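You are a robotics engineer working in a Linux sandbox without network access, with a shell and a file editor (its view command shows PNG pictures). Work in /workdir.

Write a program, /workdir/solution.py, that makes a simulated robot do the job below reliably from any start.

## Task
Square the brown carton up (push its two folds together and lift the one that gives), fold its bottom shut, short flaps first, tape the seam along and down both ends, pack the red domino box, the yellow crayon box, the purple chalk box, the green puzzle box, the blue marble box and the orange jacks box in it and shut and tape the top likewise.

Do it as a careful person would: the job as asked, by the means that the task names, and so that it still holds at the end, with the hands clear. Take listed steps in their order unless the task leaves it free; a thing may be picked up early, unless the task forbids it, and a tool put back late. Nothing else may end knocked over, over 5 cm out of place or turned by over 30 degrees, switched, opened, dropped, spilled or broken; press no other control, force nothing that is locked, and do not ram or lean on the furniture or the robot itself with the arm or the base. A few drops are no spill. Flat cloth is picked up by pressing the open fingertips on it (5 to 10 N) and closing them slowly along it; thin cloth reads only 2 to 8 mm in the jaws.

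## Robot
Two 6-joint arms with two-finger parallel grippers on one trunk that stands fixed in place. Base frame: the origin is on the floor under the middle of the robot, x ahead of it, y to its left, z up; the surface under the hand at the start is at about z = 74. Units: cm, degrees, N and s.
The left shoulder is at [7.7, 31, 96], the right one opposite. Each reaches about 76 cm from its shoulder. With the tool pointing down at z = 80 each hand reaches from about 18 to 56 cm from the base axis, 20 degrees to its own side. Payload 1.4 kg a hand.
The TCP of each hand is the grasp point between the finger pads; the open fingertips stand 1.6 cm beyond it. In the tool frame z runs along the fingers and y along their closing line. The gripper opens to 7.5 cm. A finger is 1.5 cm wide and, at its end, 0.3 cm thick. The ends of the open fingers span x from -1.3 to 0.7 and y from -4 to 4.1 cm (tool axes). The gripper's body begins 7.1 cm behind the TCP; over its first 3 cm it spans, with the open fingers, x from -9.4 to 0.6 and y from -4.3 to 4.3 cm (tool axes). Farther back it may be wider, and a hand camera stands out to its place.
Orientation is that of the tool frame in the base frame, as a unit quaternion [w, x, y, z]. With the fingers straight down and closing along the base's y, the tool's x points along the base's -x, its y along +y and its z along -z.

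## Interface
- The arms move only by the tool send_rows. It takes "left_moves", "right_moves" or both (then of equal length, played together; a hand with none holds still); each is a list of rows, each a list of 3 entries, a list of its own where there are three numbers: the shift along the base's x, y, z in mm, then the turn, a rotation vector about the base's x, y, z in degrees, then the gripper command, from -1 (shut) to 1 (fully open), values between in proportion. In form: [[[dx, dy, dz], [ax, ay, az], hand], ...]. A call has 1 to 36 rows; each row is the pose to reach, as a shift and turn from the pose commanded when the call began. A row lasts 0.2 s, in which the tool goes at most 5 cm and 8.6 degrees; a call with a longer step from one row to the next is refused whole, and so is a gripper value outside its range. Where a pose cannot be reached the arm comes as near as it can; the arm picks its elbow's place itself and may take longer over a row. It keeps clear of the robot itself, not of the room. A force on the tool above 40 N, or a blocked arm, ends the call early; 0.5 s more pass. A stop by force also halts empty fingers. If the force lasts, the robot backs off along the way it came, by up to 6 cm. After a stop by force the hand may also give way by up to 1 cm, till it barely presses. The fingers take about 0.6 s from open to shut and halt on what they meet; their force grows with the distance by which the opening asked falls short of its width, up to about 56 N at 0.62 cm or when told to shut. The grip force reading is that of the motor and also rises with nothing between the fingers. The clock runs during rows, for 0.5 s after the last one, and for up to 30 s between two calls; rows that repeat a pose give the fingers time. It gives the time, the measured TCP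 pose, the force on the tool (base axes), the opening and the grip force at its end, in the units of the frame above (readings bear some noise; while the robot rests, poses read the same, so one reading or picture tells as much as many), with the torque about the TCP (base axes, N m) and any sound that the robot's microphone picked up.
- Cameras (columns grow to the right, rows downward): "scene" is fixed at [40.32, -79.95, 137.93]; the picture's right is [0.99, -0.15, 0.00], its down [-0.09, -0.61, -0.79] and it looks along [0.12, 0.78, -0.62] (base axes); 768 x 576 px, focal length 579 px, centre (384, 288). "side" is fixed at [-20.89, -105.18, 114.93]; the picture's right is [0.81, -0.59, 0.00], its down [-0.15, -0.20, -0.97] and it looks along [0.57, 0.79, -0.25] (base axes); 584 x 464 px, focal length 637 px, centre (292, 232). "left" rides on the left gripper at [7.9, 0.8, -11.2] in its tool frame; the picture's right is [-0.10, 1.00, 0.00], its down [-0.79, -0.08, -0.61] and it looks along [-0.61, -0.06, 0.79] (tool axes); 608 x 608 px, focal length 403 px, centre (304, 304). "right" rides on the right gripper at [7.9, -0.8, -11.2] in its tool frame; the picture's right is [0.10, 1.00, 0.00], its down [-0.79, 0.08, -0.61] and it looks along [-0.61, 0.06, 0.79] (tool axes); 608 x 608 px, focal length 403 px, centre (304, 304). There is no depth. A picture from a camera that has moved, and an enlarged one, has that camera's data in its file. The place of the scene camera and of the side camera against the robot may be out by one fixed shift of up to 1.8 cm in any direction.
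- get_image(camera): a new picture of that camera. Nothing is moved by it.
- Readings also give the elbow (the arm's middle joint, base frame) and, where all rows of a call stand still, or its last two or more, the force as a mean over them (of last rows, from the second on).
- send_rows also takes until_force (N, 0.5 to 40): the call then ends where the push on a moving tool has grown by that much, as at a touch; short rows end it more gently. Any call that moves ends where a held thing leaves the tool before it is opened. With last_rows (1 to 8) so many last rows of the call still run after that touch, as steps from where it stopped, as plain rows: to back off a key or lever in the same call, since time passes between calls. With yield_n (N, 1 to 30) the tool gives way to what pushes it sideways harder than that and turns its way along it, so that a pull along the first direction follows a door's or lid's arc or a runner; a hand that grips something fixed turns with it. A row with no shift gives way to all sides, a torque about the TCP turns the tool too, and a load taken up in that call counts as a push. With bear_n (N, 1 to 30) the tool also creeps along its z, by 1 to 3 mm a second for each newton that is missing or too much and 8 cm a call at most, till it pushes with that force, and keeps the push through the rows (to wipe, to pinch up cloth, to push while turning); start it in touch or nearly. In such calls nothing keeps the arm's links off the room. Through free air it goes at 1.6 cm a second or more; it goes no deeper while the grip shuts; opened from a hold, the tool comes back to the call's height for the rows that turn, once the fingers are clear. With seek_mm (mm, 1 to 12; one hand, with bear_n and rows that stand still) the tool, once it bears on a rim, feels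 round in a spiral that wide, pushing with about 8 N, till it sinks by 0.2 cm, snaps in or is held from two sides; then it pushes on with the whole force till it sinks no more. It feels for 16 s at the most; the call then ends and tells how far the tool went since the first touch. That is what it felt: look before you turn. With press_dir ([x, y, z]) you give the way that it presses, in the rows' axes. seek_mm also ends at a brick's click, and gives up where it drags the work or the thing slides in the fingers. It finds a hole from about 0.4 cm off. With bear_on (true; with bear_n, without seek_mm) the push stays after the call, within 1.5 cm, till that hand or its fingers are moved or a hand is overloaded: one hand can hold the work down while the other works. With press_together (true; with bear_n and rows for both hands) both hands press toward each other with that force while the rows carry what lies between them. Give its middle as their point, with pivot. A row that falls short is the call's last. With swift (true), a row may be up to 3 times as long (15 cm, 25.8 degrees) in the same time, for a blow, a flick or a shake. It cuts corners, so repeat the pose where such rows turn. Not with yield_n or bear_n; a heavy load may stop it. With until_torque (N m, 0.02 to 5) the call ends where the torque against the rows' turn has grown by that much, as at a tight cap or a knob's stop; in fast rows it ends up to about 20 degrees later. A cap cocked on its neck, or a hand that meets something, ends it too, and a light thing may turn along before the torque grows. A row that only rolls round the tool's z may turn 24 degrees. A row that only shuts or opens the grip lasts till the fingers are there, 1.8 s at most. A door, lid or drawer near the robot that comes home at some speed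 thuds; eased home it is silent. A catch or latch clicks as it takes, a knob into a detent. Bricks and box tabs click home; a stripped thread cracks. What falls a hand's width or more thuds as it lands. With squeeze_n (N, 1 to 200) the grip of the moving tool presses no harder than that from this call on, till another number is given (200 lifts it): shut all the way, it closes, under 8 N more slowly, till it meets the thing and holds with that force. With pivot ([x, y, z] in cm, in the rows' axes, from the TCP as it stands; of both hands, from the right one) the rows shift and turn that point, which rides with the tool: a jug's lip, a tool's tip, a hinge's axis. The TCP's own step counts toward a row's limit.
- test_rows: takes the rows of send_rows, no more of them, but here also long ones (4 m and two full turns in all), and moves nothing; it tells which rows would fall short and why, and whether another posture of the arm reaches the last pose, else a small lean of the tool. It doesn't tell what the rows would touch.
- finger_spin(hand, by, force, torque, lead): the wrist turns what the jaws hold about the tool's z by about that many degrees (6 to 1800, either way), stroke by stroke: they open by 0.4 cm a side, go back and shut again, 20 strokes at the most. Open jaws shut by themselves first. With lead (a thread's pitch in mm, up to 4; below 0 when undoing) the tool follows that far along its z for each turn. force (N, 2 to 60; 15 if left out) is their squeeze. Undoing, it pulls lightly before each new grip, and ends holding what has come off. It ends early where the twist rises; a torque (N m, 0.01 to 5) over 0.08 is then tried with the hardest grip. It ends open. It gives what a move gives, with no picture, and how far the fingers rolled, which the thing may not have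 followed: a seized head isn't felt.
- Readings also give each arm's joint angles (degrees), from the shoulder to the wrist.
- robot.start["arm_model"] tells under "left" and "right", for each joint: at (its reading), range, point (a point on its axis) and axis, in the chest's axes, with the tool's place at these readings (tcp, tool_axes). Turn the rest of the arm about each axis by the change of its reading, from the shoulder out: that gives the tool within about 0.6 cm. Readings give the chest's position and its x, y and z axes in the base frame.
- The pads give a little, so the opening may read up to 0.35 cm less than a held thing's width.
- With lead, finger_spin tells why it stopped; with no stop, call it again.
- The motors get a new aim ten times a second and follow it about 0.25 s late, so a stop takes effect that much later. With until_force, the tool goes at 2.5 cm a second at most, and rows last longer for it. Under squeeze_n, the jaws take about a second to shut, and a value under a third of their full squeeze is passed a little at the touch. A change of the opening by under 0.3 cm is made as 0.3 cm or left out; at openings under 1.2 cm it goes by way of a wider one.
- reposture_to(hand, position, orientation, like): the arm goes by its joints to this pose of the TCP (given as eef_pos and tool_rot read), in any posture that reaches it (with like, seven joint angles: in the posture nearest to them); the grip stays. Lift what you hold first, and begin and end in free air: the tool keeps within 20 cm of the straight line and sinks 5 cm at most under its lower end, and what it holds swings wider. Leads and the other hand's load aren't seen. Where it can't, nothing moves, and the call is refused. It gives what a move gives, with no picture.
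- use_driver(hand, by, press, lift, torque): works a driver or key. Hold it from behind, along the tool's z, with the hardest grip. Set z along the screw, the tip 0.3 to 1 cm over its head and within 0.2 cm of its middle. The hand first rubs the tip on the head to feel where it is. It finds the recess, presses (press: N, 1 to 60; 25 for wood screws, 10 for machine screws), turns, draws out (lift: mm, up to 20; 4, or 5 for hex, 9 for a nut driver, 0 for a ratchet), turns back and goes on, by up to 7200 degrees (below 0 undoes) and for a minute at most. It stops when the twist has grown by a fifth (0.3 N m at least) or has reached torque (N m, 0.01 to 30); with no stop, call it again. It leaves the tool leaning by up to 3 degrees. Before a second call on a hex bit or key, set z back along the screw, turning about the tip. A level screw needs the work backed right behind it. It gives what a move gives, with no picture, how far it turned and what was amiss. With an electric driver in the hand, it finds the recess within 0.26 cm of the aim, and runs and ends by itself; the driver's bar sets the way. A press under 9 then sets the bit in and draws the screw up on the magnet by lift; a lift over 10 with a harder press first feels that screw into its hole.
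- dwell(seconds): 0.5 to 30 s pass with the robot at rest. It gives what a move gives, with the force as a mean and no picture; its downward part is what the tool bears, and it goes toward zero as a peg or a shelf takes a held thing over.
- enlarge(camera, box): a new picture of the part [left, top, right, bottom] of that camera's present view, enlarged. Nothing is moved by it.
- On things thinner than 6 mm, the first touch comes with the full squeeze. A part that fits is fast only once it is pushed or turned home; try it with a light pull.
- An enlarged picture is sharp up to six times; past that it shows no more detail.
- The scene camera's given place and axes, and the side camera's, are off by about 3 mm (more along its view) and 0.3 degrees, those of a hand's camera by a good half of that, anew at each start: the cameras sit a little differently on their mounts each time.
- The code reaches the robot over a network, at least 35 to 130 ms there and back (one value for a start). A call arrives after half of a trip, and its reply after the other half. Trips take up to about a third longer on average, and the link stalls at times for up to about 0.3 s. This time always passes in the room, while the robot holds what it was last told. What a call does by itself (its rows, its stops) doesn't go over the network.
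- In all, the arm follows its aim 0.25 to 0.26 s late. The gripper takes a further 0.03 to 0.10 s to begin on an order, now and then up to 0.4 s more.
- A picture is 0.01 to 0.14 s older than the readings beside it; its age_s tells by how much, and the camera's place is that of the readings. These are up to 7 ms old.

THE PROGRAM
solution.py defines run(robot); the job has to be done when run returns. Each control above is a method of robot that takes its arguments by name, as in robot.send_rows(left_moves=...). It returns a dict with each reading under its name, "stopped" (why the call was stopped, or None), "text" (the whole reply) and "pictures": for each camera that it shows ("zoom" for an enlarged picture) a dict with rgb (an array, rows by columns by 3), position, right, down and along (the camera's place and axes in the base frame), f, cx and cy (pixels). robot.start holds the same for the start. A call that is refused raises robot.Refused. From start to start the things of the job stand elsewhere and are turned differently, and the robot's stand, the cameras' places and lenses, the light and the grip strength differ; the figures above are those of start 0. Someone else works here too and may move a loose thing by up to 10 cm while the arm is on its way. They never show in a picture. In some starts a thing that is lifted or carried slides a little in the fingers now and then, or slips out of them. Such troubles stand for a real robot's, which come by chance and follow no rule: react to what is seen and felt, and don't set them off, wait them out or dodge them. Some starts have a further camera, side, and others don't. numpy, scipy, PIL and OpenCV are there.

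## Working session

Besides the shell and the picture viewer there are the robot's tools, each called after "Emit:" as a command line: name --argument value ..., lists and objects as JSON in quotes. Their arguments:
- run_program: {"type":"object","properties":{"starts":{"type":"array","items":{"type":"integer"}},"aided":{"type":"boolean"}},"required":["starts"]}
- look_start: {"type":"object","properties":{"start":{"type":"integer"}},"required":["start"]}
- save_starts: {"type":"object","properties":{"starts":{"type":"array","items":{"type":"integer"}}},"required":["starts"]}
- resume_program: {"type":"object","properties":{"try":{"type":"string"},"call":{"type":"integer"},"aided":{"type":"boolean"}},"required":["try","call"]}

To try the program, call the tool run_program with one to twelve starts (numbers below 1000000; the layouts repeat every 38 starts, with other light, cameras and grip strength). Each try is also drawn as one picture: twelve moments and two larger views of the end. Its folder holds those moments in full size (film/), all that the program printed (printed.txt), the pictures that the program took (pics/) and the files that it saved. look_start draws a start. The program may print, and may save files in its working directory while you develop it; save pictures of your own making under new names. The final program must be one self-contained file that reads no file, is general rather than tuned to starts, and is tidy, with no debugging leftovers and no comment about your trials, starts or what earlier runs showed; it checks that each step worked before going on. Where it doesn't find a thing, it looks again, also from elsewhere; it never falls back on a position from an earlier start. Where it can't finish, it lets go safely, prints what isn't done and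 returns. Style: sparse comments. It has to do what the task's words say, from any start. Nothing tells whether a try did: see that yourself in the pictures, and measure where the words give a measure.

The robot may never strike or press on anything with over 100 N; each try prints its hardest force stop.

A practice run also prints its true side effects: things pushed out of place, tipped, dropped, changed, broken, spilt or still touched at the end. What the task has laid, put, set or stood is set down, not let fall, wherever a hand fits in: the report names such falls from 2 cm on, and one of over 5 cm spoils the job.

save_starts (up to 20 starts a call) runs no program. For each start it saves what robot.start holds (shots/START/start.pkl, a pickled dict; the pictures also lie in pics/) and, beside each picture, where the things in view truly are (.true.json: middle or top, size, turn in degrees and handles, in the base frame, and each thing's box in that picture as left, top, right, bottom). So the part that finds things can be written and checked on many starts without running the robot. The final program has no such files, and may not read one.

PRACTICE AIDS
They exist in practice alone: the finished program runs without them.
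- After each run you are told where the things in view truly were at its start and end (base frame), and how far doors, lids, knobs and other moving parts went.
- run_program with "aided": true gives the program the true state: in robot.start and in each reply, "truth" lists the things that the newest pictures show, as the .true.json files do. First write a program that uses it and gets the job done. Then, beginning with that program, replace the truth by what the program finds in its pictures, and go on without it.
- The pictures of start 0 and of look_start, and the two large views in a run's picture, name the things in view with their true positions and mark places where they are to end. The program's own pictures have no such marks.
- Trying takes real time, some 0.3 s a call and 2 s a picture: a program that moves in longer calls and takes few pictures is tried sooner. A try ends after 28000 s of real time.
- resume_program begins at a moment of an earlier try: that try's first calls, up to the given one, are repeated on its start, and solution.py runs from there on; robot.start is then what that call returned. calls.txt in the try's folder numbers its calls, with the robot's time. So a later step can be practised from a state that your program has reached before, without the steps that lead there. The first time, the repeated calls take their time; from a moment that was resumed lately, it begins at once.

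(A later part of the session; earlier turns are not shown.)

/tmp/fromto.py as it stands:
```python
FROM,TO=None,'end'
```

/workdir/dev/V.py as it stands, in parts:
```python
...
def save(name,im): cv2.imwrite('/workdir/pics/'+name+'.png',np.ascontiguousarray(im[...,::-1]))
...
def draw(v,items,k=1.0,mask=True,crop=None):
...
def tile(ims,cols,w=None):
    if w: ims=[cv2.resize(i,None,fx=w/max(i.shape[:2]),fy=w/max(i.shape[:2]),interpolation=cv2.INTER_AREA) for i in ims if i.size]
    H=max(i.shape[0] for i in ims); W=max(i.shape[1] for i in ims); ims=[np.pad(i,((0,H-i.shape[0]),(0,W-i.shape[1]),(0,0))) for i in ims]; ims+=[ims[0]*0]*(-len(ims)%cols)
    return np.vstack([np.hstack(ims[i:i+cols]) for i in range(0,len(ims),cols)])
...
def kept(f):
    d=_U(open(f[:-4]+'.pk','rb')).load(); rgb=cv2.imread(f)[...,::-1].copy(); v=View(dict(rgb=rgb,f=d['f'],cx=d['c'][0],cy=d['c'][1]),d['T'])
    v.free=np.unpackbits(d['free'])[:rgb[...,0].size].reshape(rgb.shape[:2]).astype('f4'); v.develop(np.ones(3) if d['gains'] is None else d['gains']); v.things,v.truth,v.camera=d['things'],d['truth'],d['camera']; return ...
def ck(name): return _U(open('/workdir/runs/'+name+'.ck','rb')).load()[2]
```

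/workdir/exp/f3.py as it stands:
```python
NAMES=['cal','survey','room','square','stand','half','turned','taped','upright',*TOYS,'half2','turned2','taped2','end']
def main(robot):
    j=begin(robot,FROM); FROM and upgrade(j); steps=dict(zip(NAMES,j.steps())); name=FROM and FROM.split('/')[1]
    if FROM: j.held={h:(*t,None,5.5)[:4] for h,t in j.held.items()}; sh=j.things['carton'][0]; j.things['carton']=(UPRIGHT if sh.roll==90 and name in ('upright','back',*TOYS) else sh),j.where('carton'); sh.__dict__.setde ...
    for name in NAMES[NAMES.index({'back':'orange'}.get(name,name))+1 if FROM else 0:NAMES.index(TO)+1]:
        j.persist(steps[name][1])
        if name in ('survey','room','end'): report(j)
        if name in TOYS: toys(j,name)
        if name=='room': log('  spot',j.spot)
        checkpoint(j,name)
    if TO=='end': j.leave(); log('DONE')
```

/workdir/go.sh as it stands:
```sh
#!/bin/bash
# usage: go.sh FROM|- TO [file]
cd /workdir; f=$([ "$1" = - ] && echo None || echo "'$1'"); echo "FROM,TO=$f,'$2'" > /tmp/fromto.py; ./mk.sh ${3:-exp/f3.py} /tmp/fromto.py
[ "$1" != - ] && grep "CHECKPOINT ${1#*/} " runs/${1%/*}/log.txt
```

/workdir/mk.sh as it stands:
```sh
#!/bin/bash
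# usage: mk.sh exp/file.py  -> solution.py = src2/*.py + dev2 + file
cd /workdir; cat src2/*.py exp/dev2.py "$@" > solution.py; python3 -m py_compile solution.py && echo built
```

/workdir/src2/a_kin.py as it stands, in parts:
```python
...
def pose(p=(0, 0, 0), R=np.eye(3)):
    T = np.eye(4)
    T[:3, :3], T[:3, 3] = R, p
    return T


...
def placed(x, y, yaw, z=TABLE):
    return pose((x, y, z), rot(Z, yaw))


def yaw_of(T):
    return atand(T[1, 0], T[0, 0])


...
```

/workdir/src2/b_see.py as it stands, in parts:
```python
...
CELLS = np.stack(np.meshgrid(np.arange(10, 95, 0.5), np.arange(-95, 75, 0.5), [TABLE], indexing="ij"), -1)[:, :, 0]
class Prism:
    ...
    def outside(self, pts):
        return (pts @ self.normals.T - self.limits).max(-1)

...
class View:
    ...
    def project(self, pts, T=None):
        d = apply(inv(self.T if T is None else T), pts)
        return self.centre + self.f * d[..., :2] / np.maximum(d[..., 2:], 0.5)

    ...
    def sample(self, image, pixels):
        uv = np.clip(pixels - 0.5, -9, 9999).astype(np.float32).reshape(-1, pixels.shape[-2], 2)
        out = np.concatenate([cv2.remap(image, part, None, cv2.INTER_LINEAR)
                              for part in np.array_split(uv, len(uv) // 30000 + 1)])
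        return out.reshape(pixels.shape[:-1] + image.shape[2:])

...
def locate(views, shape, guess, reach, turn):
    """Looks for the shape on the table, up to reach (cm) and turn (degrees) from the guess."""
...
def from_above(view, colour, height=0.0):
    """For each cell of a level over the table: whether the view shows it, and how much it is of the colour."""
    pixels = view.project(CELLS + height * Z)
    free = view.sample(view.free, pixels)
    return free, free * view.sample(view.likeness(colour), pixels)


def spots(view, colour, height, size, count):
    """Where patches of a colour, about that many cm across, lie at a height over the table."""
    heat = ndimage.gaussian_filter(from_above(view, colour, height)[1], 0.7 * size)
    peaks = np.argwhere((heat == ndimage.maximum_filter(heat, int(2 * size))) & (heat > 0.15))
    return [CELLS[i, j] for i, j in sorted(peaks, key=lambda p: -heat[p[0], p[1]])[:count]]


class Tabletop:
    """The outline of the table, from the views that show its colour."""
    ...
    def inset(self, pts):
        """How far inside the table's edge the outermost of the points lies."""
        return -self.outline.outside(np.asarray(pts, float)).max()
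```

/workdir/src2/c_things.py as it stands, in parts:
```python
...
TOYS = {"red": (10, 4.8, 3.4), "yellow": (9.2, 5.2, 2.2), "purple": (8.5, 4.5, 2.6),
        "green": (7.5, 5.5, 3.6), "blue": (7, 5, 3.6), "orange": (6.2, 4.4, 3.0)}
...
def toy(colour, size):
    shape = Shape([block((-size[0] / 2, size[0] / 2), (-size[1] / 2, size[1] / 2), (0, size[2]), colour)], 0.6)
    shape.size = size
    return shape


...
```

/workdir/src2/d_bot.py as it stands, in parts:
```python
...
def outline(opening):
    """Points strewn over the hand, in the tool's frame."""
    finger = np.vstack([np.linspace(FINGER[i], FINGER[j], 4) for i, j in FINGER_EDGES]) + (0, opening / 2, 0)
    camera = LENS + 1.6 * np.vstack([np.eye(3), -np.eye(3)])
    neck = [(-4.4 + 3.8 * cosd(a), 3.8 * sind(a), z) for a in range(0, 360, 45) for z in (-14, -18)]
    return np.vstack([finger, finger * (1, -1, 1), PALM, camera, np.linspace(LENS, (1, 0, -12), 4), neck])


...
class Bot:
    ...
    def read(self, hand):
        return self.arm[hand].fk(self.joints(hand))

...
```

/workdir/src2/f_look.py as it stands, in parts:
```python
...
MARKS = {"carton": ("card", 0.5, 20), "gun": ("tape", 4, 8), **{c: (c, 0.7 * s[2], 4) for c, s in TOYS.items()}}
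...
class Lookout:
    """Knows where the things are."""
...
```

```bash
cd /workdir && cat src2/b_see.py; cat runs/096_start5/log.txt; tail -5 runs/096_start5/calls.txt; cat runs/096_start5/printed.txt | tail; ls runs/096_start5
```

```text
# ---------------------------------------------------------------- models and pictures

# hue and its half range in degrees, least and most saturation
COLOURS = {"card": (37, 10, 0.25, 0.57), "table": (201, 14, 0.12, 0.38), "red": (1, 11, 0.38, 1.1),
           "yellow": (51, 9, 0.54, 1.1), "purple": (264, 24, 0.3, 1.1), "green": (133, 28, 0.3, 1.1),
           "blue": (217, 12, 0.45, 1.1), "orange": (24, 8, 0.47, 1.1), "tape": (33, 8, 0.52, 1.1),
           "white": (0, 999, -1, 0.13)}
SHADED_CARD = (53, 16, 0.14, 0.4, 0.48)
CELLS = np.stack(np.meshgrid(np.arange(10, 95, 0.5), np.arange(-95, 75, 0.5), [TABLE], indexing="ij"), -1)[:, :, 0]


class Prism:
    """An upright convex prism in the frame T."""

    def __init__(self, outline, low, high, colour, T=np.eye(4)):
        flat, n = np.asarray(outline, float), len(outline)
        side = np.roll(flat, -1, 0) - flat
        normals = np.vstack([np.column_stack([side[:, 1], -side[:, 0], np.zeros(n)]), -Z, Z])
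        self.normals = normals / np.linalg.norm(normals, axis=1, keepdims=True) @ T[:3, :3].T
        self.corners = apply(T, np.vstack([np.column_stack([flat, np.full(n, z)]) for z in (low, high)]))
        self.limits = (self.corners @ self.normals.T).max(0)
        self.colour = colour
        self.edges = [e for i in range(n) for e in
                      ((i, (i + 1) % n, i, n), (n + i, n + (i + 1) % n, i, n + 1), (i, n + i, i, (i - 1) % n))]

    def outside(self, pts):
        return (pts @ self.normals.T - self.limits).max(-1)

    def hides(self, pts, eye):
        room, rate = self.limits - 0.02 - pts @ self.normals.T, (eye - pts) @ self.normals.T
        t = room / np.where(np.abs(rate) < 1e-9, 1e-9, rate)
        return np.where(rate < 0, t, 0).max(1, initial=0) < np.where(rate >= 0, t, 1).min(1, initial=1)


def block(xs, ys, zs, colour, T=np.eye(4)):
    (a, b), (c, d) = sorted(xs), sorted(ys)
    return Prism([(a, c), (b, c), (b, d), (a, d)], *sorted(zs), colour, T)


def disc(centre, radius, zs, colour, T):
    return Prism([(centre[0] + radius * cosd(a), centre[1] + radius * sind(a)) for a in range(0, 360, 15)],
                 *zs, colour, T)


class Shape:
    """A thing made of prisms, with points strewn along its edges."""

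    def __init__(self, parts, spacing):
        self.parts, rows, colours = parts, [], []
        for part in parts:
            for i, j, f, g in part.edges:
                a, b = part.corners[i], part.corners[j]
                n = int(np.linalg.norm(b - a) / spacing + 0.5)
                rows += [(a + (b - a) * (k + 0.5) / n, unit(b - a), part.normals[f], part.normals[g])
                         for k in range(n)]
                colours += [part.colour] * n
        rows = np.array(rows)
        p, n1, n2 = rows[:, 0], rows[:, 2], rows[:, 3]
        buried = [np.min([part.outside(p + 0.07 * d) for part in parts], 0) < 0 for d in (n1 - n2, n2 - n1)]
        keep = ~(buried[0] | buried[1])
        self.rows, self.colours = rows[keep], np.array(colours)[keep]
        self.corners = np.vstack([part.corners for part in parts])

    def hides(self, pts, eye):
        return np.any([part.hides(pts, eye) for part in self.parts], 0)

    def seen_from(self, eye):
        """The edge points in sight, the way across each edge, whether it is on the outline, and its colour."""
        p, along, n1, n2 = self.rows.transpose(1, 0, 2)
        a, b = ((eye - p) * n1).sum(1) > 0, ((eye - p) * n2).sum(1) > 0
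        across = np.cross(along, eye - p)
        across /= np.linalg.norm(across, axis=1, keepdims=True) + 1e-9
        across *= np.sign((across * (n1 + n2)).sum(1))[:, None]
        keep = np.where((n1 * n2).sum(1) > 0.9, a ^ b, a | b)
        keep[keep] = ~self.hides(p[keep], eye)
        p, along, across = p[keep], along[keep], across[keep]
        return p, along, across, ~self.hides(p + 0.12 * across, eye), self.colours[keep]

    def clearance(self, pts):
        return np.min([part.outside(pts) for part in self.parts], 0)


class View:
    """A picture, the pose of its camera, and which of its pixels show nothing of the robot."""

    def __init__(self, picture, T):
        self.T, self.f, self.centre = T, picture["f"], vec(picture["cx"], picture["cy"])
        self.rgb = cv2.GaussianBlur(np.asarray(picture["rgb"], np.float32) / 255, (0, 0), 0.7)
        self.free = np.ones(self.rgb.shape[:2], np.float32)

    def cast(self):
        """The gains that give the table its own colour."""
        pixels = self.project(CELLS[30:120:3, 70:250:3])
        rgb = self.sample(self.rgb, pixels)[self.sample(self.free, pixels) > 0.99] + 0.01
        tint = np.log(rgb / rgb[:, 1:2])[(rgb[:, 2] > rgb[:, 0]) & (rgb[:, 1] > np.maximum(rgb[:, 0], 0.25))]
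        if len(tint) < 100:
            return None
        middle = np.median(tint, 0)
        for radius in (0.15, 0.08, 0.05):
            off = np.linalg.norm(tint - middle, axis=1)
            middle = tint[off <= max(radius, np.percentile(off, 20))].mean(0)
        return np.exp(vec(-0.2, 0, 0.08) - middle)

    def develop(self, gains):
        self.rgb = np.clip(self.rgb * np.asarray(gains, np.float32), 0, 1)
        self.lab, self.hsv = (cv2.cvtColor(self.rgb, code) for code in (cv2.COLOR_RGB2Lab, cv2.COLOR_RGB2HSV))
        self.maps = {}

    def project(self, pts, T=None):
        d = apply(inv(self.T if T is None else T), pts)
        return self.centre + self.f * d[..., :2] / np.maximum(d[..., 2:], 0.5)

    def on_level(self, pixels, z):
        d = (np.asarray(pixels, float) - self.centre) / self.f
        d = np.concatenate([d, np.ones(d.shape[:-1] + (1,))], -1) @ self.T[:3, :3].T
        return self.T[:3, 3] + d * (z - self.T[2, 3]) / np.minimum(d[..., 2:], -1e-3)

    def cover(self, pts, radius):
        """Marks what a convex body hides: the hull of balls about these points."""
        pts = pts[apply(inv(self.T), pts)[:, 2] > 1.0]
        if len(pts):
            ring = radius * np.array([(cosd(a), sind(a), 0) for a in range(0, 360, 45)]) @ self.T[:3, :3].T
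            pixels = self.project(pts[:, None] + ring).reshape(-1, 2)
            cv2.fillConvexPoly(self.free, cv2.convexHull(np.clip(pixels, -2e4, 2e4).astype(np.int32)), 0)

    def likeness(self, colour):
        if colour not in self.maps:
            h, s, v = cv2.split(self.hsv)

            def within(hue, spread, low, high, brightest=2.0):
                return np.minimum.reduce([(spread - np.abs(wrap(h - hue))) / 5, (s - low) / 0.08, (high - s) / 0.08,
                                          (v - 0.08) / 0.06, (brightest - v) / 0.08])

            like = (0.22 - v) / 0.08 if colour == "black" else within(*COLOURS[colour])
            if colour == "card":
                like = np.maximum(like, within(*SHADED_CARD))
            self.maps[colour] = np.clip(like + 0.5, 0, 1).astype(np.float32)
        return self.maps[colour]

    def sample(self, image, pixels):
        uv = np.clip(pixels - 0.5, -9, 9999).astype(np.float32).reshape(-1, pixels.shape[-2], 2)
        out = np.concatenate([cv2.remap(image, part, None, cv2.INTER_LINEAR)
                              for part in np.array_split(uv, len(uv) // 30000 + 1)])
        return out.reshape(pixels.shape[:-1] + image.shape[2:])

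    def agreement(self, shape, T, shifts, blur):
        """For each shift of the shape: how well its edges, taken that coarsely, match, and what share shows."""
        p, _, across, outline, colours = shape.seen_from(apply(inv(T), self.T[:3, 3]))
        inner, outer = (self.project(apply(T, p + s * blur * across) + shifts[:, None]) for s in (-1, 1))
        free = self.sample(self.free, inner) * self.sample(self.free, outer)
        step = ((self.sample(self.lab, inner) - self.sample(self.lab, outer)) ** 2).sum(-1)
        score = 0.6 * (step / (step + 50) - 0.5)
        for colour in set(colours[outline]):
            k, like = outline & (colours == colour), self.likeness(colour)
            within = self.sample(like, inner[:, k])
            score[:, k] += within * (1 - self.sample(like, outer[:, k])) + 0.5 * within - 0.6
        return (score * free).sum(1) / len(p), free.mean(1)

    def edges(self, shape, T, reach):
        """Pairs the shape's edge points with the picture's edges, up to reach (cm) away from them."""
        p, along, across, outline, colours = shape.seen_from(apply(inv(T), self.T[:3, 3]))
        at = self.project(apply(T, p))
        way = self.project(apply(T, p + 0.1 * along)) - at
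        way /= np.linalg.norm(way, axis=1, keepdims=True) + 1e-9
        normal = way[:, ::-1] * (1, -1)
        normal *= np.sign(((self.project(apply(T, p + 0.1 * across)) - at) * normal).sum(1))[:, None]
        span = np.maximum(2.0, reach * self.f / np.linalg.norm(apply(T, p) - self.T[:3, 3], axis=1))[:, None]
        half = int(min(span.max(), 40)) + 2
        t = np.arange(-half, half + 1.0)
        line = at[:, None] + t[:, None] * normal[:, None]
        profile = sum(self.sample(self.lab, line + k * way[:, None]) for k in (-2, 0, 2)) / 3
        slope = np.linalg.norm(np.gradient(profile, axis=1), axis=2)
        peak = (slope > np.roll(slope, 1, 1)) & (slope >= np.roll(slope, -1, 1)) & (np.abs(t) <= span)
        merit = np.where(peak, slope / (slope + 3) * np.exp(-1.5 * (t / span) ** 2), 0)
        for colour in set(colours[outline]):
            k = outline & (colours == colour)
            own = self.sample(self.likeness(colour), line[k]) * profile[k, :, 0]
            merit[k] *= np.where(np.roll(own, 2, 1) > np.roll(own, -2, 1) + 1, 1, 0.25)
        i, k = np.arange(len(p)), np.clip(merit.argmax(1), 1, 2 * half - 1)
        a, b, c = slope[i, k - 1], slope[i, k], slope[i, k + 1]
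        found = at + (t[k] + np.clip((a - c) / (2 * (a - 2 * b + c) - 1e-9), -0.5, 0.5))[:, None] * normal
        clear = (self.sample(self.free, at) > 0.99) & (self.sample(self.free, found) > 0.99)
        good = clear & (merit[i, k] > 0) & (b > 1.0)
        return p[good], found[good], normal[good], int(clear.sum())


def robust_fit(residuals, x, scale, prior=None):
    """Gauss-Newton steps that give little heed to far outliers."""
    for _ in range(4):
        r = residuals(x)
        J = np.column_stack([(residuals(x + d) - r) / 1e-3 for d in 1e-3 * np.eye(len(x))])
        w = 1 / (1 + (r / scale) ** 2) ** 2
        H, g = J.T @ (J * w[:, None]) + 1e-3 * np.eye(len(x)), J.T @ (w * r)
        if prior is not None:
            H, g = H + np.diag(prior ** -2.0), g + x * prior ** -2.0
        x = x - np.linalg.solve(H, g)
    return x, H


def slid(T, x):
    """The pose after a slide over the table: along x, along y, and a turn about its own origin."""
    return pose(T[:3, 3] + (x[0], x[1], 0), rot(Z, x[2]) @ T[:3, :3])


class Sighting:
    """A pose of a shape, with the number of its edge points in sight, the share that fits and its doubt in cm."""

    def __init__(self, views, shape, T, reaches=(0.8, 0.5, 0.3, 0.2), move=slid, doubt=(3.0, 3.0, 30.0)):
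        x = np.zeros(len(doubt))
        for reach in reaches:
            pairs = [(v, *v.edges(shape, move(T, x), reach)) for v in views]
            scales = [np.linalg.norm(v.T[:3, 3] - T[:3, 3]) / v.f for v in views]

            def misses(x):
                U = move(T, x)
                return np.concatenate([((v.project(apply(U, p)) - at) * n).sum(1) * scale
                                       for (v, p, at, n, _), scale in zip(pairs, scales)])

            x, H = robust_fit(misses, x, reach / 2, np.array(doubt) * 8)
        self.shape, self.T, self.count = shape, move(T, x), sum(pair[4] for pair in pairs)
        self.share = (np.abs(misses(x)) < 0.2).sum() / max(self.count, 1)
        self.doubt = 0.4 * np.sqrt(np.diag(np.linalg.inv(H))[:2].sum())
        scores = np.array([v.agreement(shape, self.T, np.zeros((1, 3)), 0.35) for v in views])[..., 0]
        self.score = scores[:, 0].sum() / max(scores[:, 1].sum(), 0.3)
        self.merit, self.evidence = self.score + self.share, self.count * (self.share + self.score / 2 - 0.3)
        found = sum(len(v.edges(shape, self.T, 0.35)[0]) for v in views) / max(self.count, 1)
        self.fair = self.count >= 40 and self.doubt < 0.3 and found + self.score > 0.5
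        self.sure = self.fair and self.share > 0.55 and self.score > 0.25


def locate(views, shape, guess, reach, turn):
    """Looks for the shape on the table, up to reach (cm) and turn (degrees) from the guess."""
    radius = np.linalg.norm(shape.corners[:, :2], axis=1).max()
    step, poses = float(np.clip(reach / 3, 0.5, min(2.0, radius / 4))), [guess]
    while True:
        pace = np.degrees(1.3 * step / radius)
        grid = step * np.arange(-int(reach / step + 0.5), int(reach / step + 0.5) + 1)
        shifts = np.array([(x, y, 0) for x in grid for y in grid])
        ranked = []
        for T in poses:
            for yaw in pace * np.arange(-int(turn / pace + 0.5), int(turn / pace + 0.5) + 1):
                U = slid(T, (0, 0, yaw))
                score = sum(v.agreement(shape, U, shifts, 0.8 * step)[0] for v in views)
                ranked.append((score.max(), shifted(U, shifts[score.argmax()])))
        ranked.sort(key=lambda r: -r[0])
        poses = []
        for score, T in ranked:
            apart = all(gap(T, U)[0] > 1.5 * step or gap(T, U)[1] > 2.5 * pace for U in poses)
            if apart and len(poses) < 3 and score >= ranked[0][0] - 0.3 * abs(ranked[0][0]):
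                poses.append(T)
        if step <= 0.7:
            return max((Sighting(views, shape, T) for T in poses), key=lambda s: s.merit)
        step, reach, turn = step / 2, step, pace


def from_above(view, colour, height=0.0):
    """For each cell of a level over the table: whether the view shows it, and how much it is of the colour."""
    pixels = view.project(CELLS + height * Z)
    free = view.sample(view.free, pixels)
    return free, free * view.sample(view.likeness(colour), pixels)


def spots(view, colour, height, size, count):
    """Where patches of a colour, about that many cm across, lie at a height over the table."""
    heat = ndimage.gaussian_filter(from_above(view, colour, height)[1], 0.7 * size)
    peaks = np.argwhere((heat == ndimage.maximum_filter(heat, int(2 * size))) & (heat > 0.15))
    return [CELLS[i, j] for i, j in sorted(peaks, key=lambda p: -heat[p[0], p[1]])[:count]]


class Tabletop:
    """The outline of the table, from the views that show its colour."""

    def __init__(self, views):
        seen, blue = np.sum([from_above(v, "table") for v in views], 0)
        solid = ndimage.binary_opening((blue > 0.7 * seen) & (seen > 0.9), iterations=3)
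        labels, count = ndimage.label(solid)
        sizes = np.bincount(labels.ravel())
        keep = solid & (sizes[labels] > 0.15 * sizes[1:].max(initial=0))
        if not keep.any():
            raise Failure("the table is not to be seen")
        self.outline = Prism(cv2.convexHull(CELLS[keep][:, :2].astype(np.float32))[:, 0], -1e3, 1e3, "table")
        self.bare = blue > 0.5 * seen

    def inset(self, pts):
        """How far inside the table's edge the outermost of the points lies."""
        return -self.outline.outside(np.asarray(pts, float)).max()
  found carton 0 (42.5,-25.2,-68) None
  cal sllllllllrrrrrrrrs [0 2 2 1 2 2 3 2 1 2 2 4 2 5 2 3 4 0] (43.1,-24.1,-67) [-0.2  0.3  0.4  0.3 -0.2 -5.9] [-0.4  0.4  0.6  2.8 -0.  -2.6]
CHECKPOINT cal call 56 t 86.3 real 72
53 81.5 s dwell
54 81.6 s get_image
55 86.3 s send_rows
56 86.4 s enlarge
57 94.9 s send_rows
cal.ck
calls.txt
film
film.png
joints.pk
log.txt
pics
printed.txt
s001_search_scene.pk
s001_search_scene.png
s002_calibrate_scene.pk
s002_calibrate_scene.png
s003_calibrate_scene.pk
s003_calibrate_scene.png
s004_calibrate_left.pk
s004_calibrate_left.png
s005_calibrate_left.pk
s005_calibrate_left.png
s006_calibrate_left.pk
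s006_calibrate_left.png
s007_calibrate_left.pk
s007_calibrate_left.png
s008_calibrate_left.pk
s008_calibrate_left.png
s009_calibrate_left.pk
s009_calibrate_left.png
s010_calibrate_left.pk
s010_calibrate_left.png
s011_calibrate_left.pk
s011_calibrate_left.png
s012_calibrate_right.pk
s012_calibrate_right.png
s013_calibrate_right.pk
s013_calibrate_right.png
s014_calibrate_right.pk
s014_calibrate_right.png
s015_calibrate_right.pk
s015_calibrate_right.png
s016_calibrate_right.pk
s016_calibrate_right.png
s017_calibrate_right.pk
s017_calibrate_right.png
s018_calibrate_right.pk
s018_calibrate_right.png
s019_calibrate_right.pk
s019_calibrate_right.png
s020_calibrate_scene.pk
s020_calibrate_scene.png
solution.py
trace.txt
```

```bash
cd /workdir && tail -4 runs/096_start5/trace.txt; ls -la --time-style=full-iso runs/096_start5 | grep -v "s0[01]" ; ls -la --time-style=full-iso runs/096_start6/log.txt runs/096_start4/log.txt; free -m; ./go.sh 096_start5/cal room
```

```text
49 calibrate:1164>travel:883 r [ 38.2 -41.5  98.7] e[ 0.1 -0.2 -0.3] r1 w0.0
52 calibrate:1164>travel:883 r [ 33.  -16.3  89.9] e[ 0.1  0.  -0. ] r1 w0.0
55 stand_back:910>travel:883 r [ 30.2 -15.9 100.2] e[-0.2  0.  -0.2] r1 w0.0
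57 stand_back:910>travel:883 l [ 30.1  15.2 100.7] e[ 0.2 -0.2  0.3] r1 w0.0
total 171824
drwxr-xr-x   4 agent agent      4096 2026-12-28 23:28:26.973435483 +0000 .
drwxr-xr-x 133 agent agent      4096 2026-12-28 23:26:36.325430816 +0000 ..
-rw-r--r--   1 agent agent 161218570 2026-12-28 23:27:36.313433346 +0000 cal.ck
-rw-r--r--   1 agent agent      1055 1970-01-01 00:00:00.000000000 +0000 calls.txt
drwxr-xr-x   2 agent agent      4096 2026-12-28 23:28:26.809435476 +0000 film
-rw-r--r--   1 agent agent   1435745 1970-01-01 00:00:00.000000000 +0000 film.png
-rw-r--r--   1 agent agent     55033 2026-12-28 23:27:49.229433891 +0000 joints.pk
-rw-r--r--   1 agent agent       221 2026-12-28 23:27:36.313433346 +0000 log.txt
drwxr-xr-x   2 agent agent      4096 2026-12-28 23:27:28.677146154 +0000 pics
-rw-r--r--   1 agent agent         0 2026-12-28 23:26:23.477430274 +0000 printed.txt
-rw-r--r--   1 agent agent    149296 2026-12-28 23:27:28.814814993 +0000 s020_calibrate_scene.pk
-rw-r--r--   1 agent agent    601097 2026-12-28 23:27:28.809433029 +0000 s020_calibrate_scene.png
-rw-r--r--   1 agent agent    132426 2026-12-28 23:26:23.143432781 +0000 solution.py
-rw-r--r--   1 agent agent      1617 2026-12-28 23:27:49.253433892 +0000 trace.txt
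-rw-r--r-- 1 agent agent 15040 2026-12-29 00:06:49.025532579 +0000 runs/096_start4/log.txt
-rw-r--r-- 1 agent agent  4415 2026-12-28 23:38:26.317460762 +0000 runs/096_start6/log.txt
               total        used        free      shared  buff/cache   available
Mem:            3984         373        3107          13         750        3610
Swap:              0           0           0
built
CHECKPOINT cal call 56 t 86.3 real 72
```

Emit:
resume_program --try "096_start5" --call 56 --aided true

```text
start 5: the program ran to its end; ended at 698 s after 443 calls; force stops 0; side effects: none; picture: runs/097_start5/film.png
truly, at the start (base frame, cm): brown carton middle [41.2, -17.2, 74.2], turned -67.0 degrees; red domino box middle [31.1, 5.1, 75.7], turned -51.0 degrees; brown carton inside top [37.6, -18.8, 81.8], turned -67.0 degrees; yellow crayon box middle [43.5, 5.3, 75.1], turned -160.0 degrees; purple chalk box middle [55.7, 5.8, 75.3], turned 83.0 degrees; green puzzle box middle [45.8, 17.6, 75.8], turned 27.0 degrees; blue marble box middle [38.2, 28.6, 75.8], turned 54.0 degrees; orange jacks box middle [65.9, 18.5, 75.5], turned 80.0 degrees; brown carton left bottom flap middle [32.5, -17.1, 74.8], turned to 0.0 degrees (shut 90.0, open 0.0); brown carton left wall middle [39.9, -14.0, 74.8], turned to 2.0 degrees (shut 90.0, open 0.0); brown carton front bottom flap middle [33.5, -20.5, 74.2], turned to 0.0 degrees (shut 90.0, open 0.0); brown carton left top flap middle [47.2, -10.9, 74.8], turned to 0.0 degrees (shut 90.0, open 0.0); brown carton front top flap middle [49.0, -14.0, 74.2], turned to 0.0 degrees (shut 90.0, open 0.0); brown carton back bottom flap middle [39.3, -34.3, 75.1], turned to 0.0 degrees (shut 90.0, open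 0.0); brown carton back wall middle [47.0, -31.1, 75.1], turned to 178.0 degrees (shut 90.0, open 0.0); brown carton right bottom flap middle [41.0, -37.4, 74.4], turned to -0.0 degrees (shut 90.0, open 0.0)
truly, at the end (base frame, cm): red domino box middle [31.1, 5.1, 75.7], turned -51.0 degrees; brown carton inside top [37.6, -18.8, 81.8], turned -67.0 degrees; yellow crayon box middle [43.5, 5.3, 75.1], turned -160.0 degrees; purple chalk box middle [55.7, 5.8, 75.3], turned 83.0 degrees; green puzzle box middle [45.8, 17.6, 75.8], turned 27.0 degrees; blue marble box middle [38.2, 28.6, 75.8], turned 54.0 degrees; orange jacks box middle [65.9, 18.5, 75.5], turned 80.0 degrees; pink gift tray middle [45.0, 62.8, 76.5], turned -90.0 degrees; red tape gun middle [46.5, -49.6, 76.9], turned 14.0 degrees; brown carton right bottom flap middle [41.0, -37.4, 74.4], turned to -0.0 degrees (shut 90.0, open 0.0); brown carton back bottom flap middle [39.3, -34.3, 75.1], turned to 0.0 degrees (shut 90.0, open 0.0); brown carton back wall middle [47.0, -31.1, 75.1], turned to 178.0 degrees (shut 90.0, open 0.0); brown carton back top flap middle [54.7, -27.8, 75.1], turned to 0.0 degrees (shut 90.0, open 0.0)
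truly, parts that move: brown carton left bottom flap turns from 90 (shut) to 0 (open) degrees: 0 at the start, 0 to 0 on the way, 0 at the end; brown carton left wall turns from 90 (shut) to 0 (open) degrees: 2 at the start, 2 to 2 on the way, 2 at the end; brown carton front bottom flap turns from 90 (shut) to 0 (open) degrees: 0 at the start, 0 to 0 on the way, 0 at the end; brown carton left top flap turns from 90 (shut) to 0 (open) degrees: 0 at the start, 0 to 0 on the way, 0 at the end; brown carton front top flap turns from 90 (shut) to 0 (open) degrees: 0 at the start, 0 to 0 on the way, 0 at the end; brown carton back bottom flap turns from 90 (shut) to 0 (open) degrees: 0 at the start, 0 to 0 on the way, 0 at the end; brown carton back wall turns from 90 (shut) to 0 (open) degrees: 178 at the start, 178 to 178 on the way, 178 at the end; brown carton right bottom flap turns from 90 (shut) to 0 (open) degrees: -0 at the start, -0 to -0 on the way, -0 at the end
```

```bash
cd /workdir && cat runs/097_start5/log.txt | cut -c1-250; dmesg 2>/dev/null | tail -5; du -sh runs; df -h . | tail -1
```

```text
  !! FAIL survey:1197>search:1124 the blue is not to be found
  see persist:2375>recover:2361 (43.1,-24.1,-67)->(43.1,-24.1,-67) r0 w2 n277 sh0.91 sc0.94 v1 | - wall 2.0 
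  !! FAIL survey:1197>search:1124 the blue is not to be found
  see persist:2375>recover:2361 (43.1,-24.1,-67)->(43.1,-24.1,-67) r0 w2 n277 sh0.92 sc0.93 v1 | - wall 2.0 
  !! FAIL survey:1197>search:1124 the blue is not to be found
  see persist:2375>recover:2361 (43.1,-24.1,-67)->(43.1,-24.1,-67) r0 w2 n277 sh0.91 sc0.94 v1 | - wall 2.0 
  !! FAIL survey:1197>search:1124 the blue is not to be found
  see persist:2375>recover:2361 (43.1,-24.1,-67)->(43.1,-24.1,-67) r0 w2 n277 sh0.92 sc0.94 v1 | - wall 2.0 
  !! FAIL survey:1197>search:1124 the blue is not to be found
ABORT Failure('the blue is not to be found') [('main', 2603), ('persist', 2376), ('survey', 1197), ('_search', 2596), ('search', 1124)]
  TRUE abort [41.2, -17.2, 74.2] yaw -67.0 tilt 0 wall 2.0 
11G	runs
/dev/vda        252G   13G   69G  16% /
```

```bash
cd /workdir && cat dev/V.py; cat src2/c_things.py; ls runs/097_start5 | head -30
```

```text
import glob, pickle, json, os, sys, time
for _f in sorted(glob.glob('/workdir/src2/*.py')): exec(open(_f).read())
np.set_printoptions(precision=2, suppress=True, linewidth=200)
def save(name,im): cv2.imwrite('/workdir/pics/'+name+'.png',np.ascontiguousarray(im[...,::-1]))
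def truths(s):
    T={}
    for f in glob.glob(f'/workdir/shots/{s}/pics/*.true.json'):
        d=json.load(open(f)); d=d if isinstance(d,list) else d.get('things',d)
        for t in d: T.setdefault(t['name'],t)
    return T
def flat_true(T):
    ref={'left wall':(-3.5,0),'back wall':(15,0),'right wall':(18.5,0),'front bottom flap':(0,-8.4),'front top flap':(0,8.4),'back bottom flap':(15,-8.4),'back top flap':(15,8.4),'left bottom flap':(-3.5,-8),'left top flap':(-3.5,8),'right bottom flap':(18.5,-8),'right top flap':(18.5,8)}
    A=np.array([v for k,v in ref.items() if 'brown carton '+k in T]); B=np.array([T['brown carton '+k]['centre'][:2] for k in ref if 'brown carton '+k in T])
    a,b=A-A.mean(0),B-B.mean(0); yaw=atand((a[:,0]*b[:,1]-a[:,1]*b[:,0]).sum(),(a*b).sum()); R=rot(Z,yaw)
    return pose((*(B.mean(0)-R[:2,:2]@A.mean(0)),74),R)@pose((7.5,0,0))
class Fake:
    def __init__(self,start): self.start=start
def startbot(s): return Bot(Fake(pickle.load(open(f'/workdir/shots/{s}/start.pkl','rb'))))
def load(f):
    d=pickle.load(open(f[:-4]+'.pkl','rb')); p=d['pic']; p['rgb']=cv2.imread(f)[...,::-1].copy(); d['T']={t['name']:t for t in d.get('truth') or []}
    return p,d
def loadview(b,f):
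    p,d=load(f); b.last=d['last']; v=b.view(f[:-4].split('_')[-1],picture=p); v.truth=d['T']; return v
def draw(v,items,k=1.0,mask=True,crop=None):
    im=cv2.resize((v.rgb*255*(.55+.45*v.free[...,None] if mask else 1)).astype('u1'),None,fx=k,fy=k,interpolation=cv2.INTER_CUBIC); allp=[]
    for sh,T in items:
        p,al,ac,out,_=sh.seen_from(apply(inv(T),v.T[:3,3])); allp.append(v.project(apply(T,p))*k)
        for a,b,o in zip(v.project(apply(T,p-.15*al))*k-.5,v.project(apply(T,p+.15*al))*k-.5,out):
            if np.abs(a).max()<5000 and np.abs(b).max()<5000: cv2.line(im,tuple((a*8).round().astype(int).tolist()),tuple((b*8).round().astype(int).tolist()),(255,0,255) if o else (0,255,0),1,cv2.LINE_AA,3)
    if crop:
        P=np.vstack(allp); lo=np.maximum(P.min(0)-crop,0).astype(int); hi=np.maximum((P.max(0)+crop).astype(int),lo+5); im=im[lo[1]:hi[1],lo[0]:hi[0]]
    return im
def tile(ims,cols,w=None):
    if w: ims=[cv2.resize(i,None,fx=w/max(i.shape[:2]),fy=w/max(i.shape[:2]),interpolation=cv2.INTER_AREA) for i in ims if i.size]
    H=max(i.shape[0] for i in ims); W=max(i.shape[1] for i in ims); ims=[np.pad(i,((0,H-i.shape[0]),(0,W-i.shape[1]),(0,0))) for i in ims]; ims+=[ims[0]*0]*(-len(ims)%cols)
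    return np.vstack([np.hstack(ims[i:i+cols]) for i in range(0,len(ims),cols)])
def calibrated(s):
    b=startbot(s); a,b.scene_error,b.G=pickle.load(open(f'/tmp/cal{s}.pkl','rb'))
    for h in a: b.arm[h].offset,b.arm[h].shift,b.arm[h].mount=a[h]
    return b
def jsonview(b,f,h,w=7.5):
    p=json.load(open(f[:-4]+'.json')); p['rgb']=cv2.imread(f)[...,::-1].copy()
    if h in HANDS:
        st=b.robot.start; b.last=st; M=inv(b.reported(h))@camera_pose(st['pictures'][h]); T=camera_pose(p)@inv(M); x,y,z,ww=Rotation.from_matrix(T[:3,:3]).as_quat()
        b.last={**st,h+'_eef_pos':T[:3,3],h+'_tool_rot':[ww,x,y,z],h+'_gripper_width':w}
    return b.view(h,picture=p)
def fitted(s):
    b=startbot(s); v=b.view('scene',picture=b.last['pictures']['scene']); v.T=pickle.load(open('/tmp/scenefits.pkl','rb'))[s]; return b,v
class _U(pickle.Unpickler):
    def persistent_load(self, k): return None if k=='robot' else globals().get(k) or globals()['Lookout']
def kept(f):
    d=_U(open(f[:-4]+'.pk','rb')).load(); rgb=cv2.imread(f)[...,::-1].copy(); v=View(dict(rgb=rgb,f=d['f'],cx=d['c'][0],cy=d['c'][1]),d['T'])
    v.free=np.unpackbits(d['free'])[:rgb[...,0].size].reshape(rgb.shape[:2]).astype('f4'); v.develop(np.ones(3) if d['gains'] is None else d['gains']); v.things,v.truth,v.camera=d['things'],d['truth'],d['camera']; return v
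def ck(name): return _U(open('/workdir/runs/'+name+'.ck','rb')).load()[2]


# ---------------------------------------------------------------- the things

LONG, WIDE, BOARD, FLAP, HINGE = 11.0, 7.5, 0.35, 7.62, 4.57


def panels(wall, bottom, top, frame):
    """The carton's boards. In the frame, at its middle, x runs along the long walls and y to its top."""
    lean, parts = WIDE * vec(cosd(wall), 0, sind(wall)), []
    folds = [-LONG * X - lean, LONG * X - lean, LONG * X + lean, -LONG * X + lean]
    for i in range(4):
        a, b = folds[i], folds[(i + 1) % 4]
        half, hinge = np.linalg.norm(b - a) / 2, HINGE - BOARD * (i % 2)
        T = frame @ pose((a + b) / 2, np.column_stack([unit(b - a), Y, np.cross(unit(b - a), Y)]))
        parts.append(block((-half, half), (-hinge, hinge), (-BOARD, 0), "card", T))
        for end, angle in ((-1, bottom[i]), (1, top[i])):
            if angle is not None:
                F = T @ pose((0, end * hinge, -BOARD / 2), rot(X, end * angle))
                parts.append(block((0.25 - half, half - 0.25), (0, end * FLAP), (-BOARD / 2, BOARD / 2), "card", F))
    return parts


OPEN, SHUT = (0, 0, 0, 0), (90, 90, 90, 90)


@lru_cache(maxsize=None)
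def carton(roll, wall=90, bottom=OPEN, top=OPEN):
    """The carton on the table, rolled about its length: 0 on a long wall, -90 bottom up, 90 upright."""
    frame = pose(R=rot(X, roll))
    low = min(part.corners[:, 2].min() for part in panels(wall, bottom, top, frame))
    shape = Shape(panels(wall, bottom, top, shifted(frame, -low * Z)), 1.0)
    shape.middle, shape.roll, shape.wall, shape.flaps, shape.limp = -low, roll, wall, (0, 0, 0), max(bottom) < 45
    return shape


TOYS = {"red": (10, 4.8, 3.4), "yellow": (9.2, 5.2, 2.2), "purple": (8.5, 4.5, 2.6),
        "green": (7.5, 5.5, 3.6), "blue": (7, 5, 3.6), "orange": (6.2, 4.4, 3.0)}


@lru_cache(maxsize=None)
def toy(colour, size):
    shape = Shape([block((-size[0] / 2, size[0] / 2), (-size[1] / 2, size[1] / 2), (0, size[2]), colour)], 0.6)
    shape.size = size
    return shape


ROLLER, HANDLE = vec(10.9, -6.1, 3.2), vec(-8.6, -3.0, 2.3)


def gun_parts(T):
    return [disc((0, 0), 5.4, (0.8, 5.6), "tape", T), disc((0, 0), 3.65, (5.5, 5.65), "red", T),
            block((-18.8, -5.8), (-4.1, -1.9), (1.7, 4.1), "red", T), disc(ROLLER, 1.2, (0.8, 5.6), "black", T)]


@lru_cache(maxsize=None)
def tape_gun(roll=0, pitch=0):
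    """The tape gun on the table, rolled about its handle; at 0 it lies on its plate."""
    frame = pose(R=rot(Y, -pitch) @ rot(X, roll))
    low = min(part.corners[:, 2].min() for part in gun_parts(frame) if len(part.corners) > 8) - 0.8 * (abs(roll) < 60) * cosd(roll)
    frame = shifted(frame, -apply(frame, 3.2 * Z) * (1, 1, 0) - low * Z)
    shape = Shape(gun_parts(frame), 0.7)
    shape.frame, shape.roll = frame, roll
    return shape


GUN, FALLEN_GUNS = tape_gun(), [tape_gun(-90, 22.4), tape_gun(-90, 31), tape_gun(90, 6), tape_gun(180)]
SIGN = Shape([block((0, 0.4), (-21.1, 21.1), (0, 30.1), "white", pose(R=rot(Y, 30)))], 1.5)
calls.txt
film
film.png
joints.pk
log.txt
pics
printed.txt
s021_survey_scene.pk
s021_survey_scene.png
s022_survey_scene.pk
s022_survey_scene.png
s023_survey_right.pk
s023_survey_right.png
s024_survey_right.pk
s024_survey_right.png
s025_search_scene.pk
s025_search_scene.png
s026_search_scene.pk
s026_search_scene.png
s027_search_left.pk
s027_search_left.png
s028_search_left.pk
s028_search_left.png
s029_search_left.pk
s029_search_left.png
s030_search_left.pk
s030_search_left.png
s031_search_left.pk
s031_search_left.png
s032_search_left.pk
```

```bash
cd /workdir && cat > /tmp/a.py <<'E'
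exec(open('/workdir/dev/V.py').read())
j=ck('096_start5/cal')
L=Lookout.__new__(Lookout); L.table=None
ims=[]
for f in ['s022_survey_scene','s027_search_left','s028_search_left','s029_search_left']:
    v=kept(f'runs/097_start5/{f}.png'); L.things=v.things
    P=spots(v,*MARKS['blue'],4); print(f,[p.round(1) for p in P])
    uv=v.project(np.array([[38.2,28.6,77.6]])); print(uv, v.sample(v.hsv,uv[None])[0])
    for p in P[:2]:
        s=locate([v],toy('blue',TOYS['blue']),pose(p),3.3,90); print('  ',s.T[:2,3],yaw_of(s.T),s.count,s.share,s.score,s.doubt,s.sure)
    ims.append(draw(v,[(toy('blue',TOYS['blue']),placed(38.2,28.6,54))]))
save('a',tile(ims,2,600))
E
python3 /tmp/a.py
```

```text
s022_survey_scene [array([36., 25., 74.])]
[[208.38 248.01]] [[219.28   0.61   0.48]]
   [37.33 28.78] 54.35137295010575 37 0.972972972972973 0.62981606 0.22991356634697768 False
s027_search_left [array([36.5, 27.5, 74. ])]
[[484.27  90.09]] [[219.09   0.62   0.56]]
   [37.1  29.08] 51.34080405497129 65 0.8307692307692308 0.530521 0.14192627303372504 True
s028_search_left []
[[ 548.66 -591.44]] [[0. 0. 0.]]
s029_search_left []
[[-159.5   -54.28]] [[0. 0. 0.]]
```

View /workdir/pics/a.png

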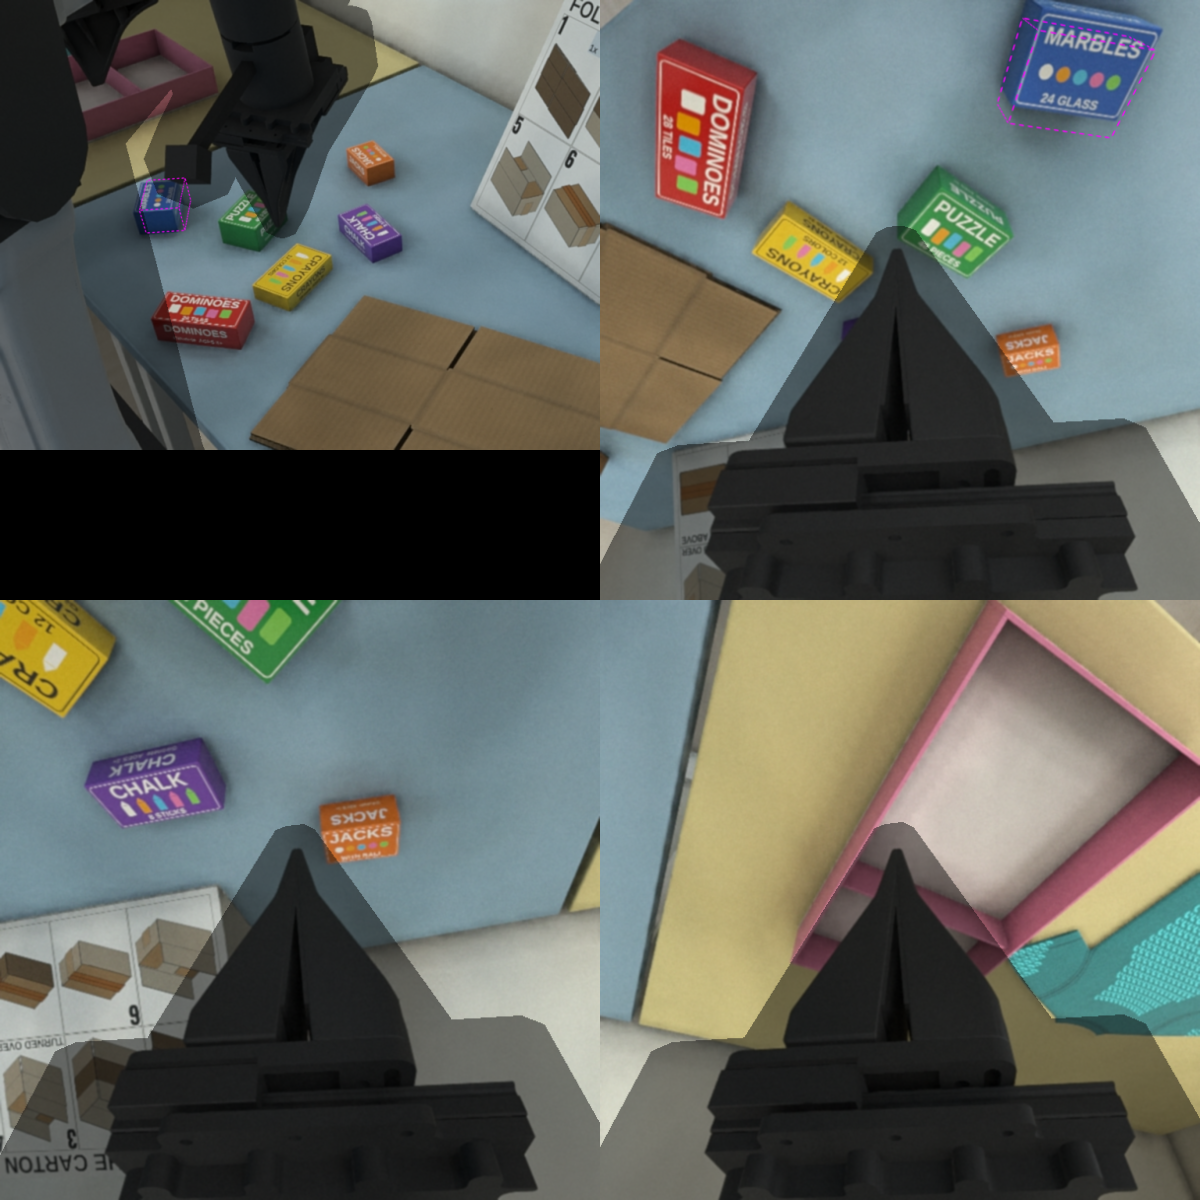

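```bash
cd /workdir && cat > /tmp/a.py <<'E'
exec(open('/workdir/dev/V.py').read())
j=ck('096_start5/cal')
vs=j.table_views+[kept(f'runs/097_start5/{f}.png') for f in ['s021_survey_scene','s023_survey_right','s024_survey_right']]
ims=[]
for extra in ([],[kept('runs/097_start5/s027_search_left.png')]):
    t=Tabletop(vs+extra); print(t.inset([(36.5,27.5,74)]))
    seen, blue = np.sum([from_above(v, "table") for v in vs+extra], 0)
    im=np.dstack([np.clip(seen,0,1)*120,(t.outline.outside(CELLS)<0)*100,(blue>0.7*seen)*(seen>.9)*255]).astype('u1')[::-1,::-1]
    ims.append(cv2.resize(im,None,fx=2.5,fy=2.5,interpolation=0))
save('a',tile(ims,1))
E
python3 /tmp/a.py; cat dry.sh; ls dev
```

```text
-13.762834961461744
1.9521720236075772
#!/bin/bash
cd /workdir; python3 dev/dry.py "$@" 2>&1 | cut -c1-210 | awk '/^[0-9]+:/{printf "\n%s %s ",$1,($0 ~ /\{.+\}/)?substr($0,index($0,"{")):""; next}{gsub(/  !! /,""); printf "| %s ",substr($0,1,130)}' | cut -c1-330; echo
L.py
V.py
clamps.py
clear.py
dry.py
ed.py
flap1.py
flap2.py
flap3.py
force.py
gunfind.py
gunplan.py
jn.py
kin0.py
layouts.py
mont.py
old_bot.py
ov.py
over.py
rows.py
scenefits.pkl
slots.py
topview.py
worlds.pkl
```

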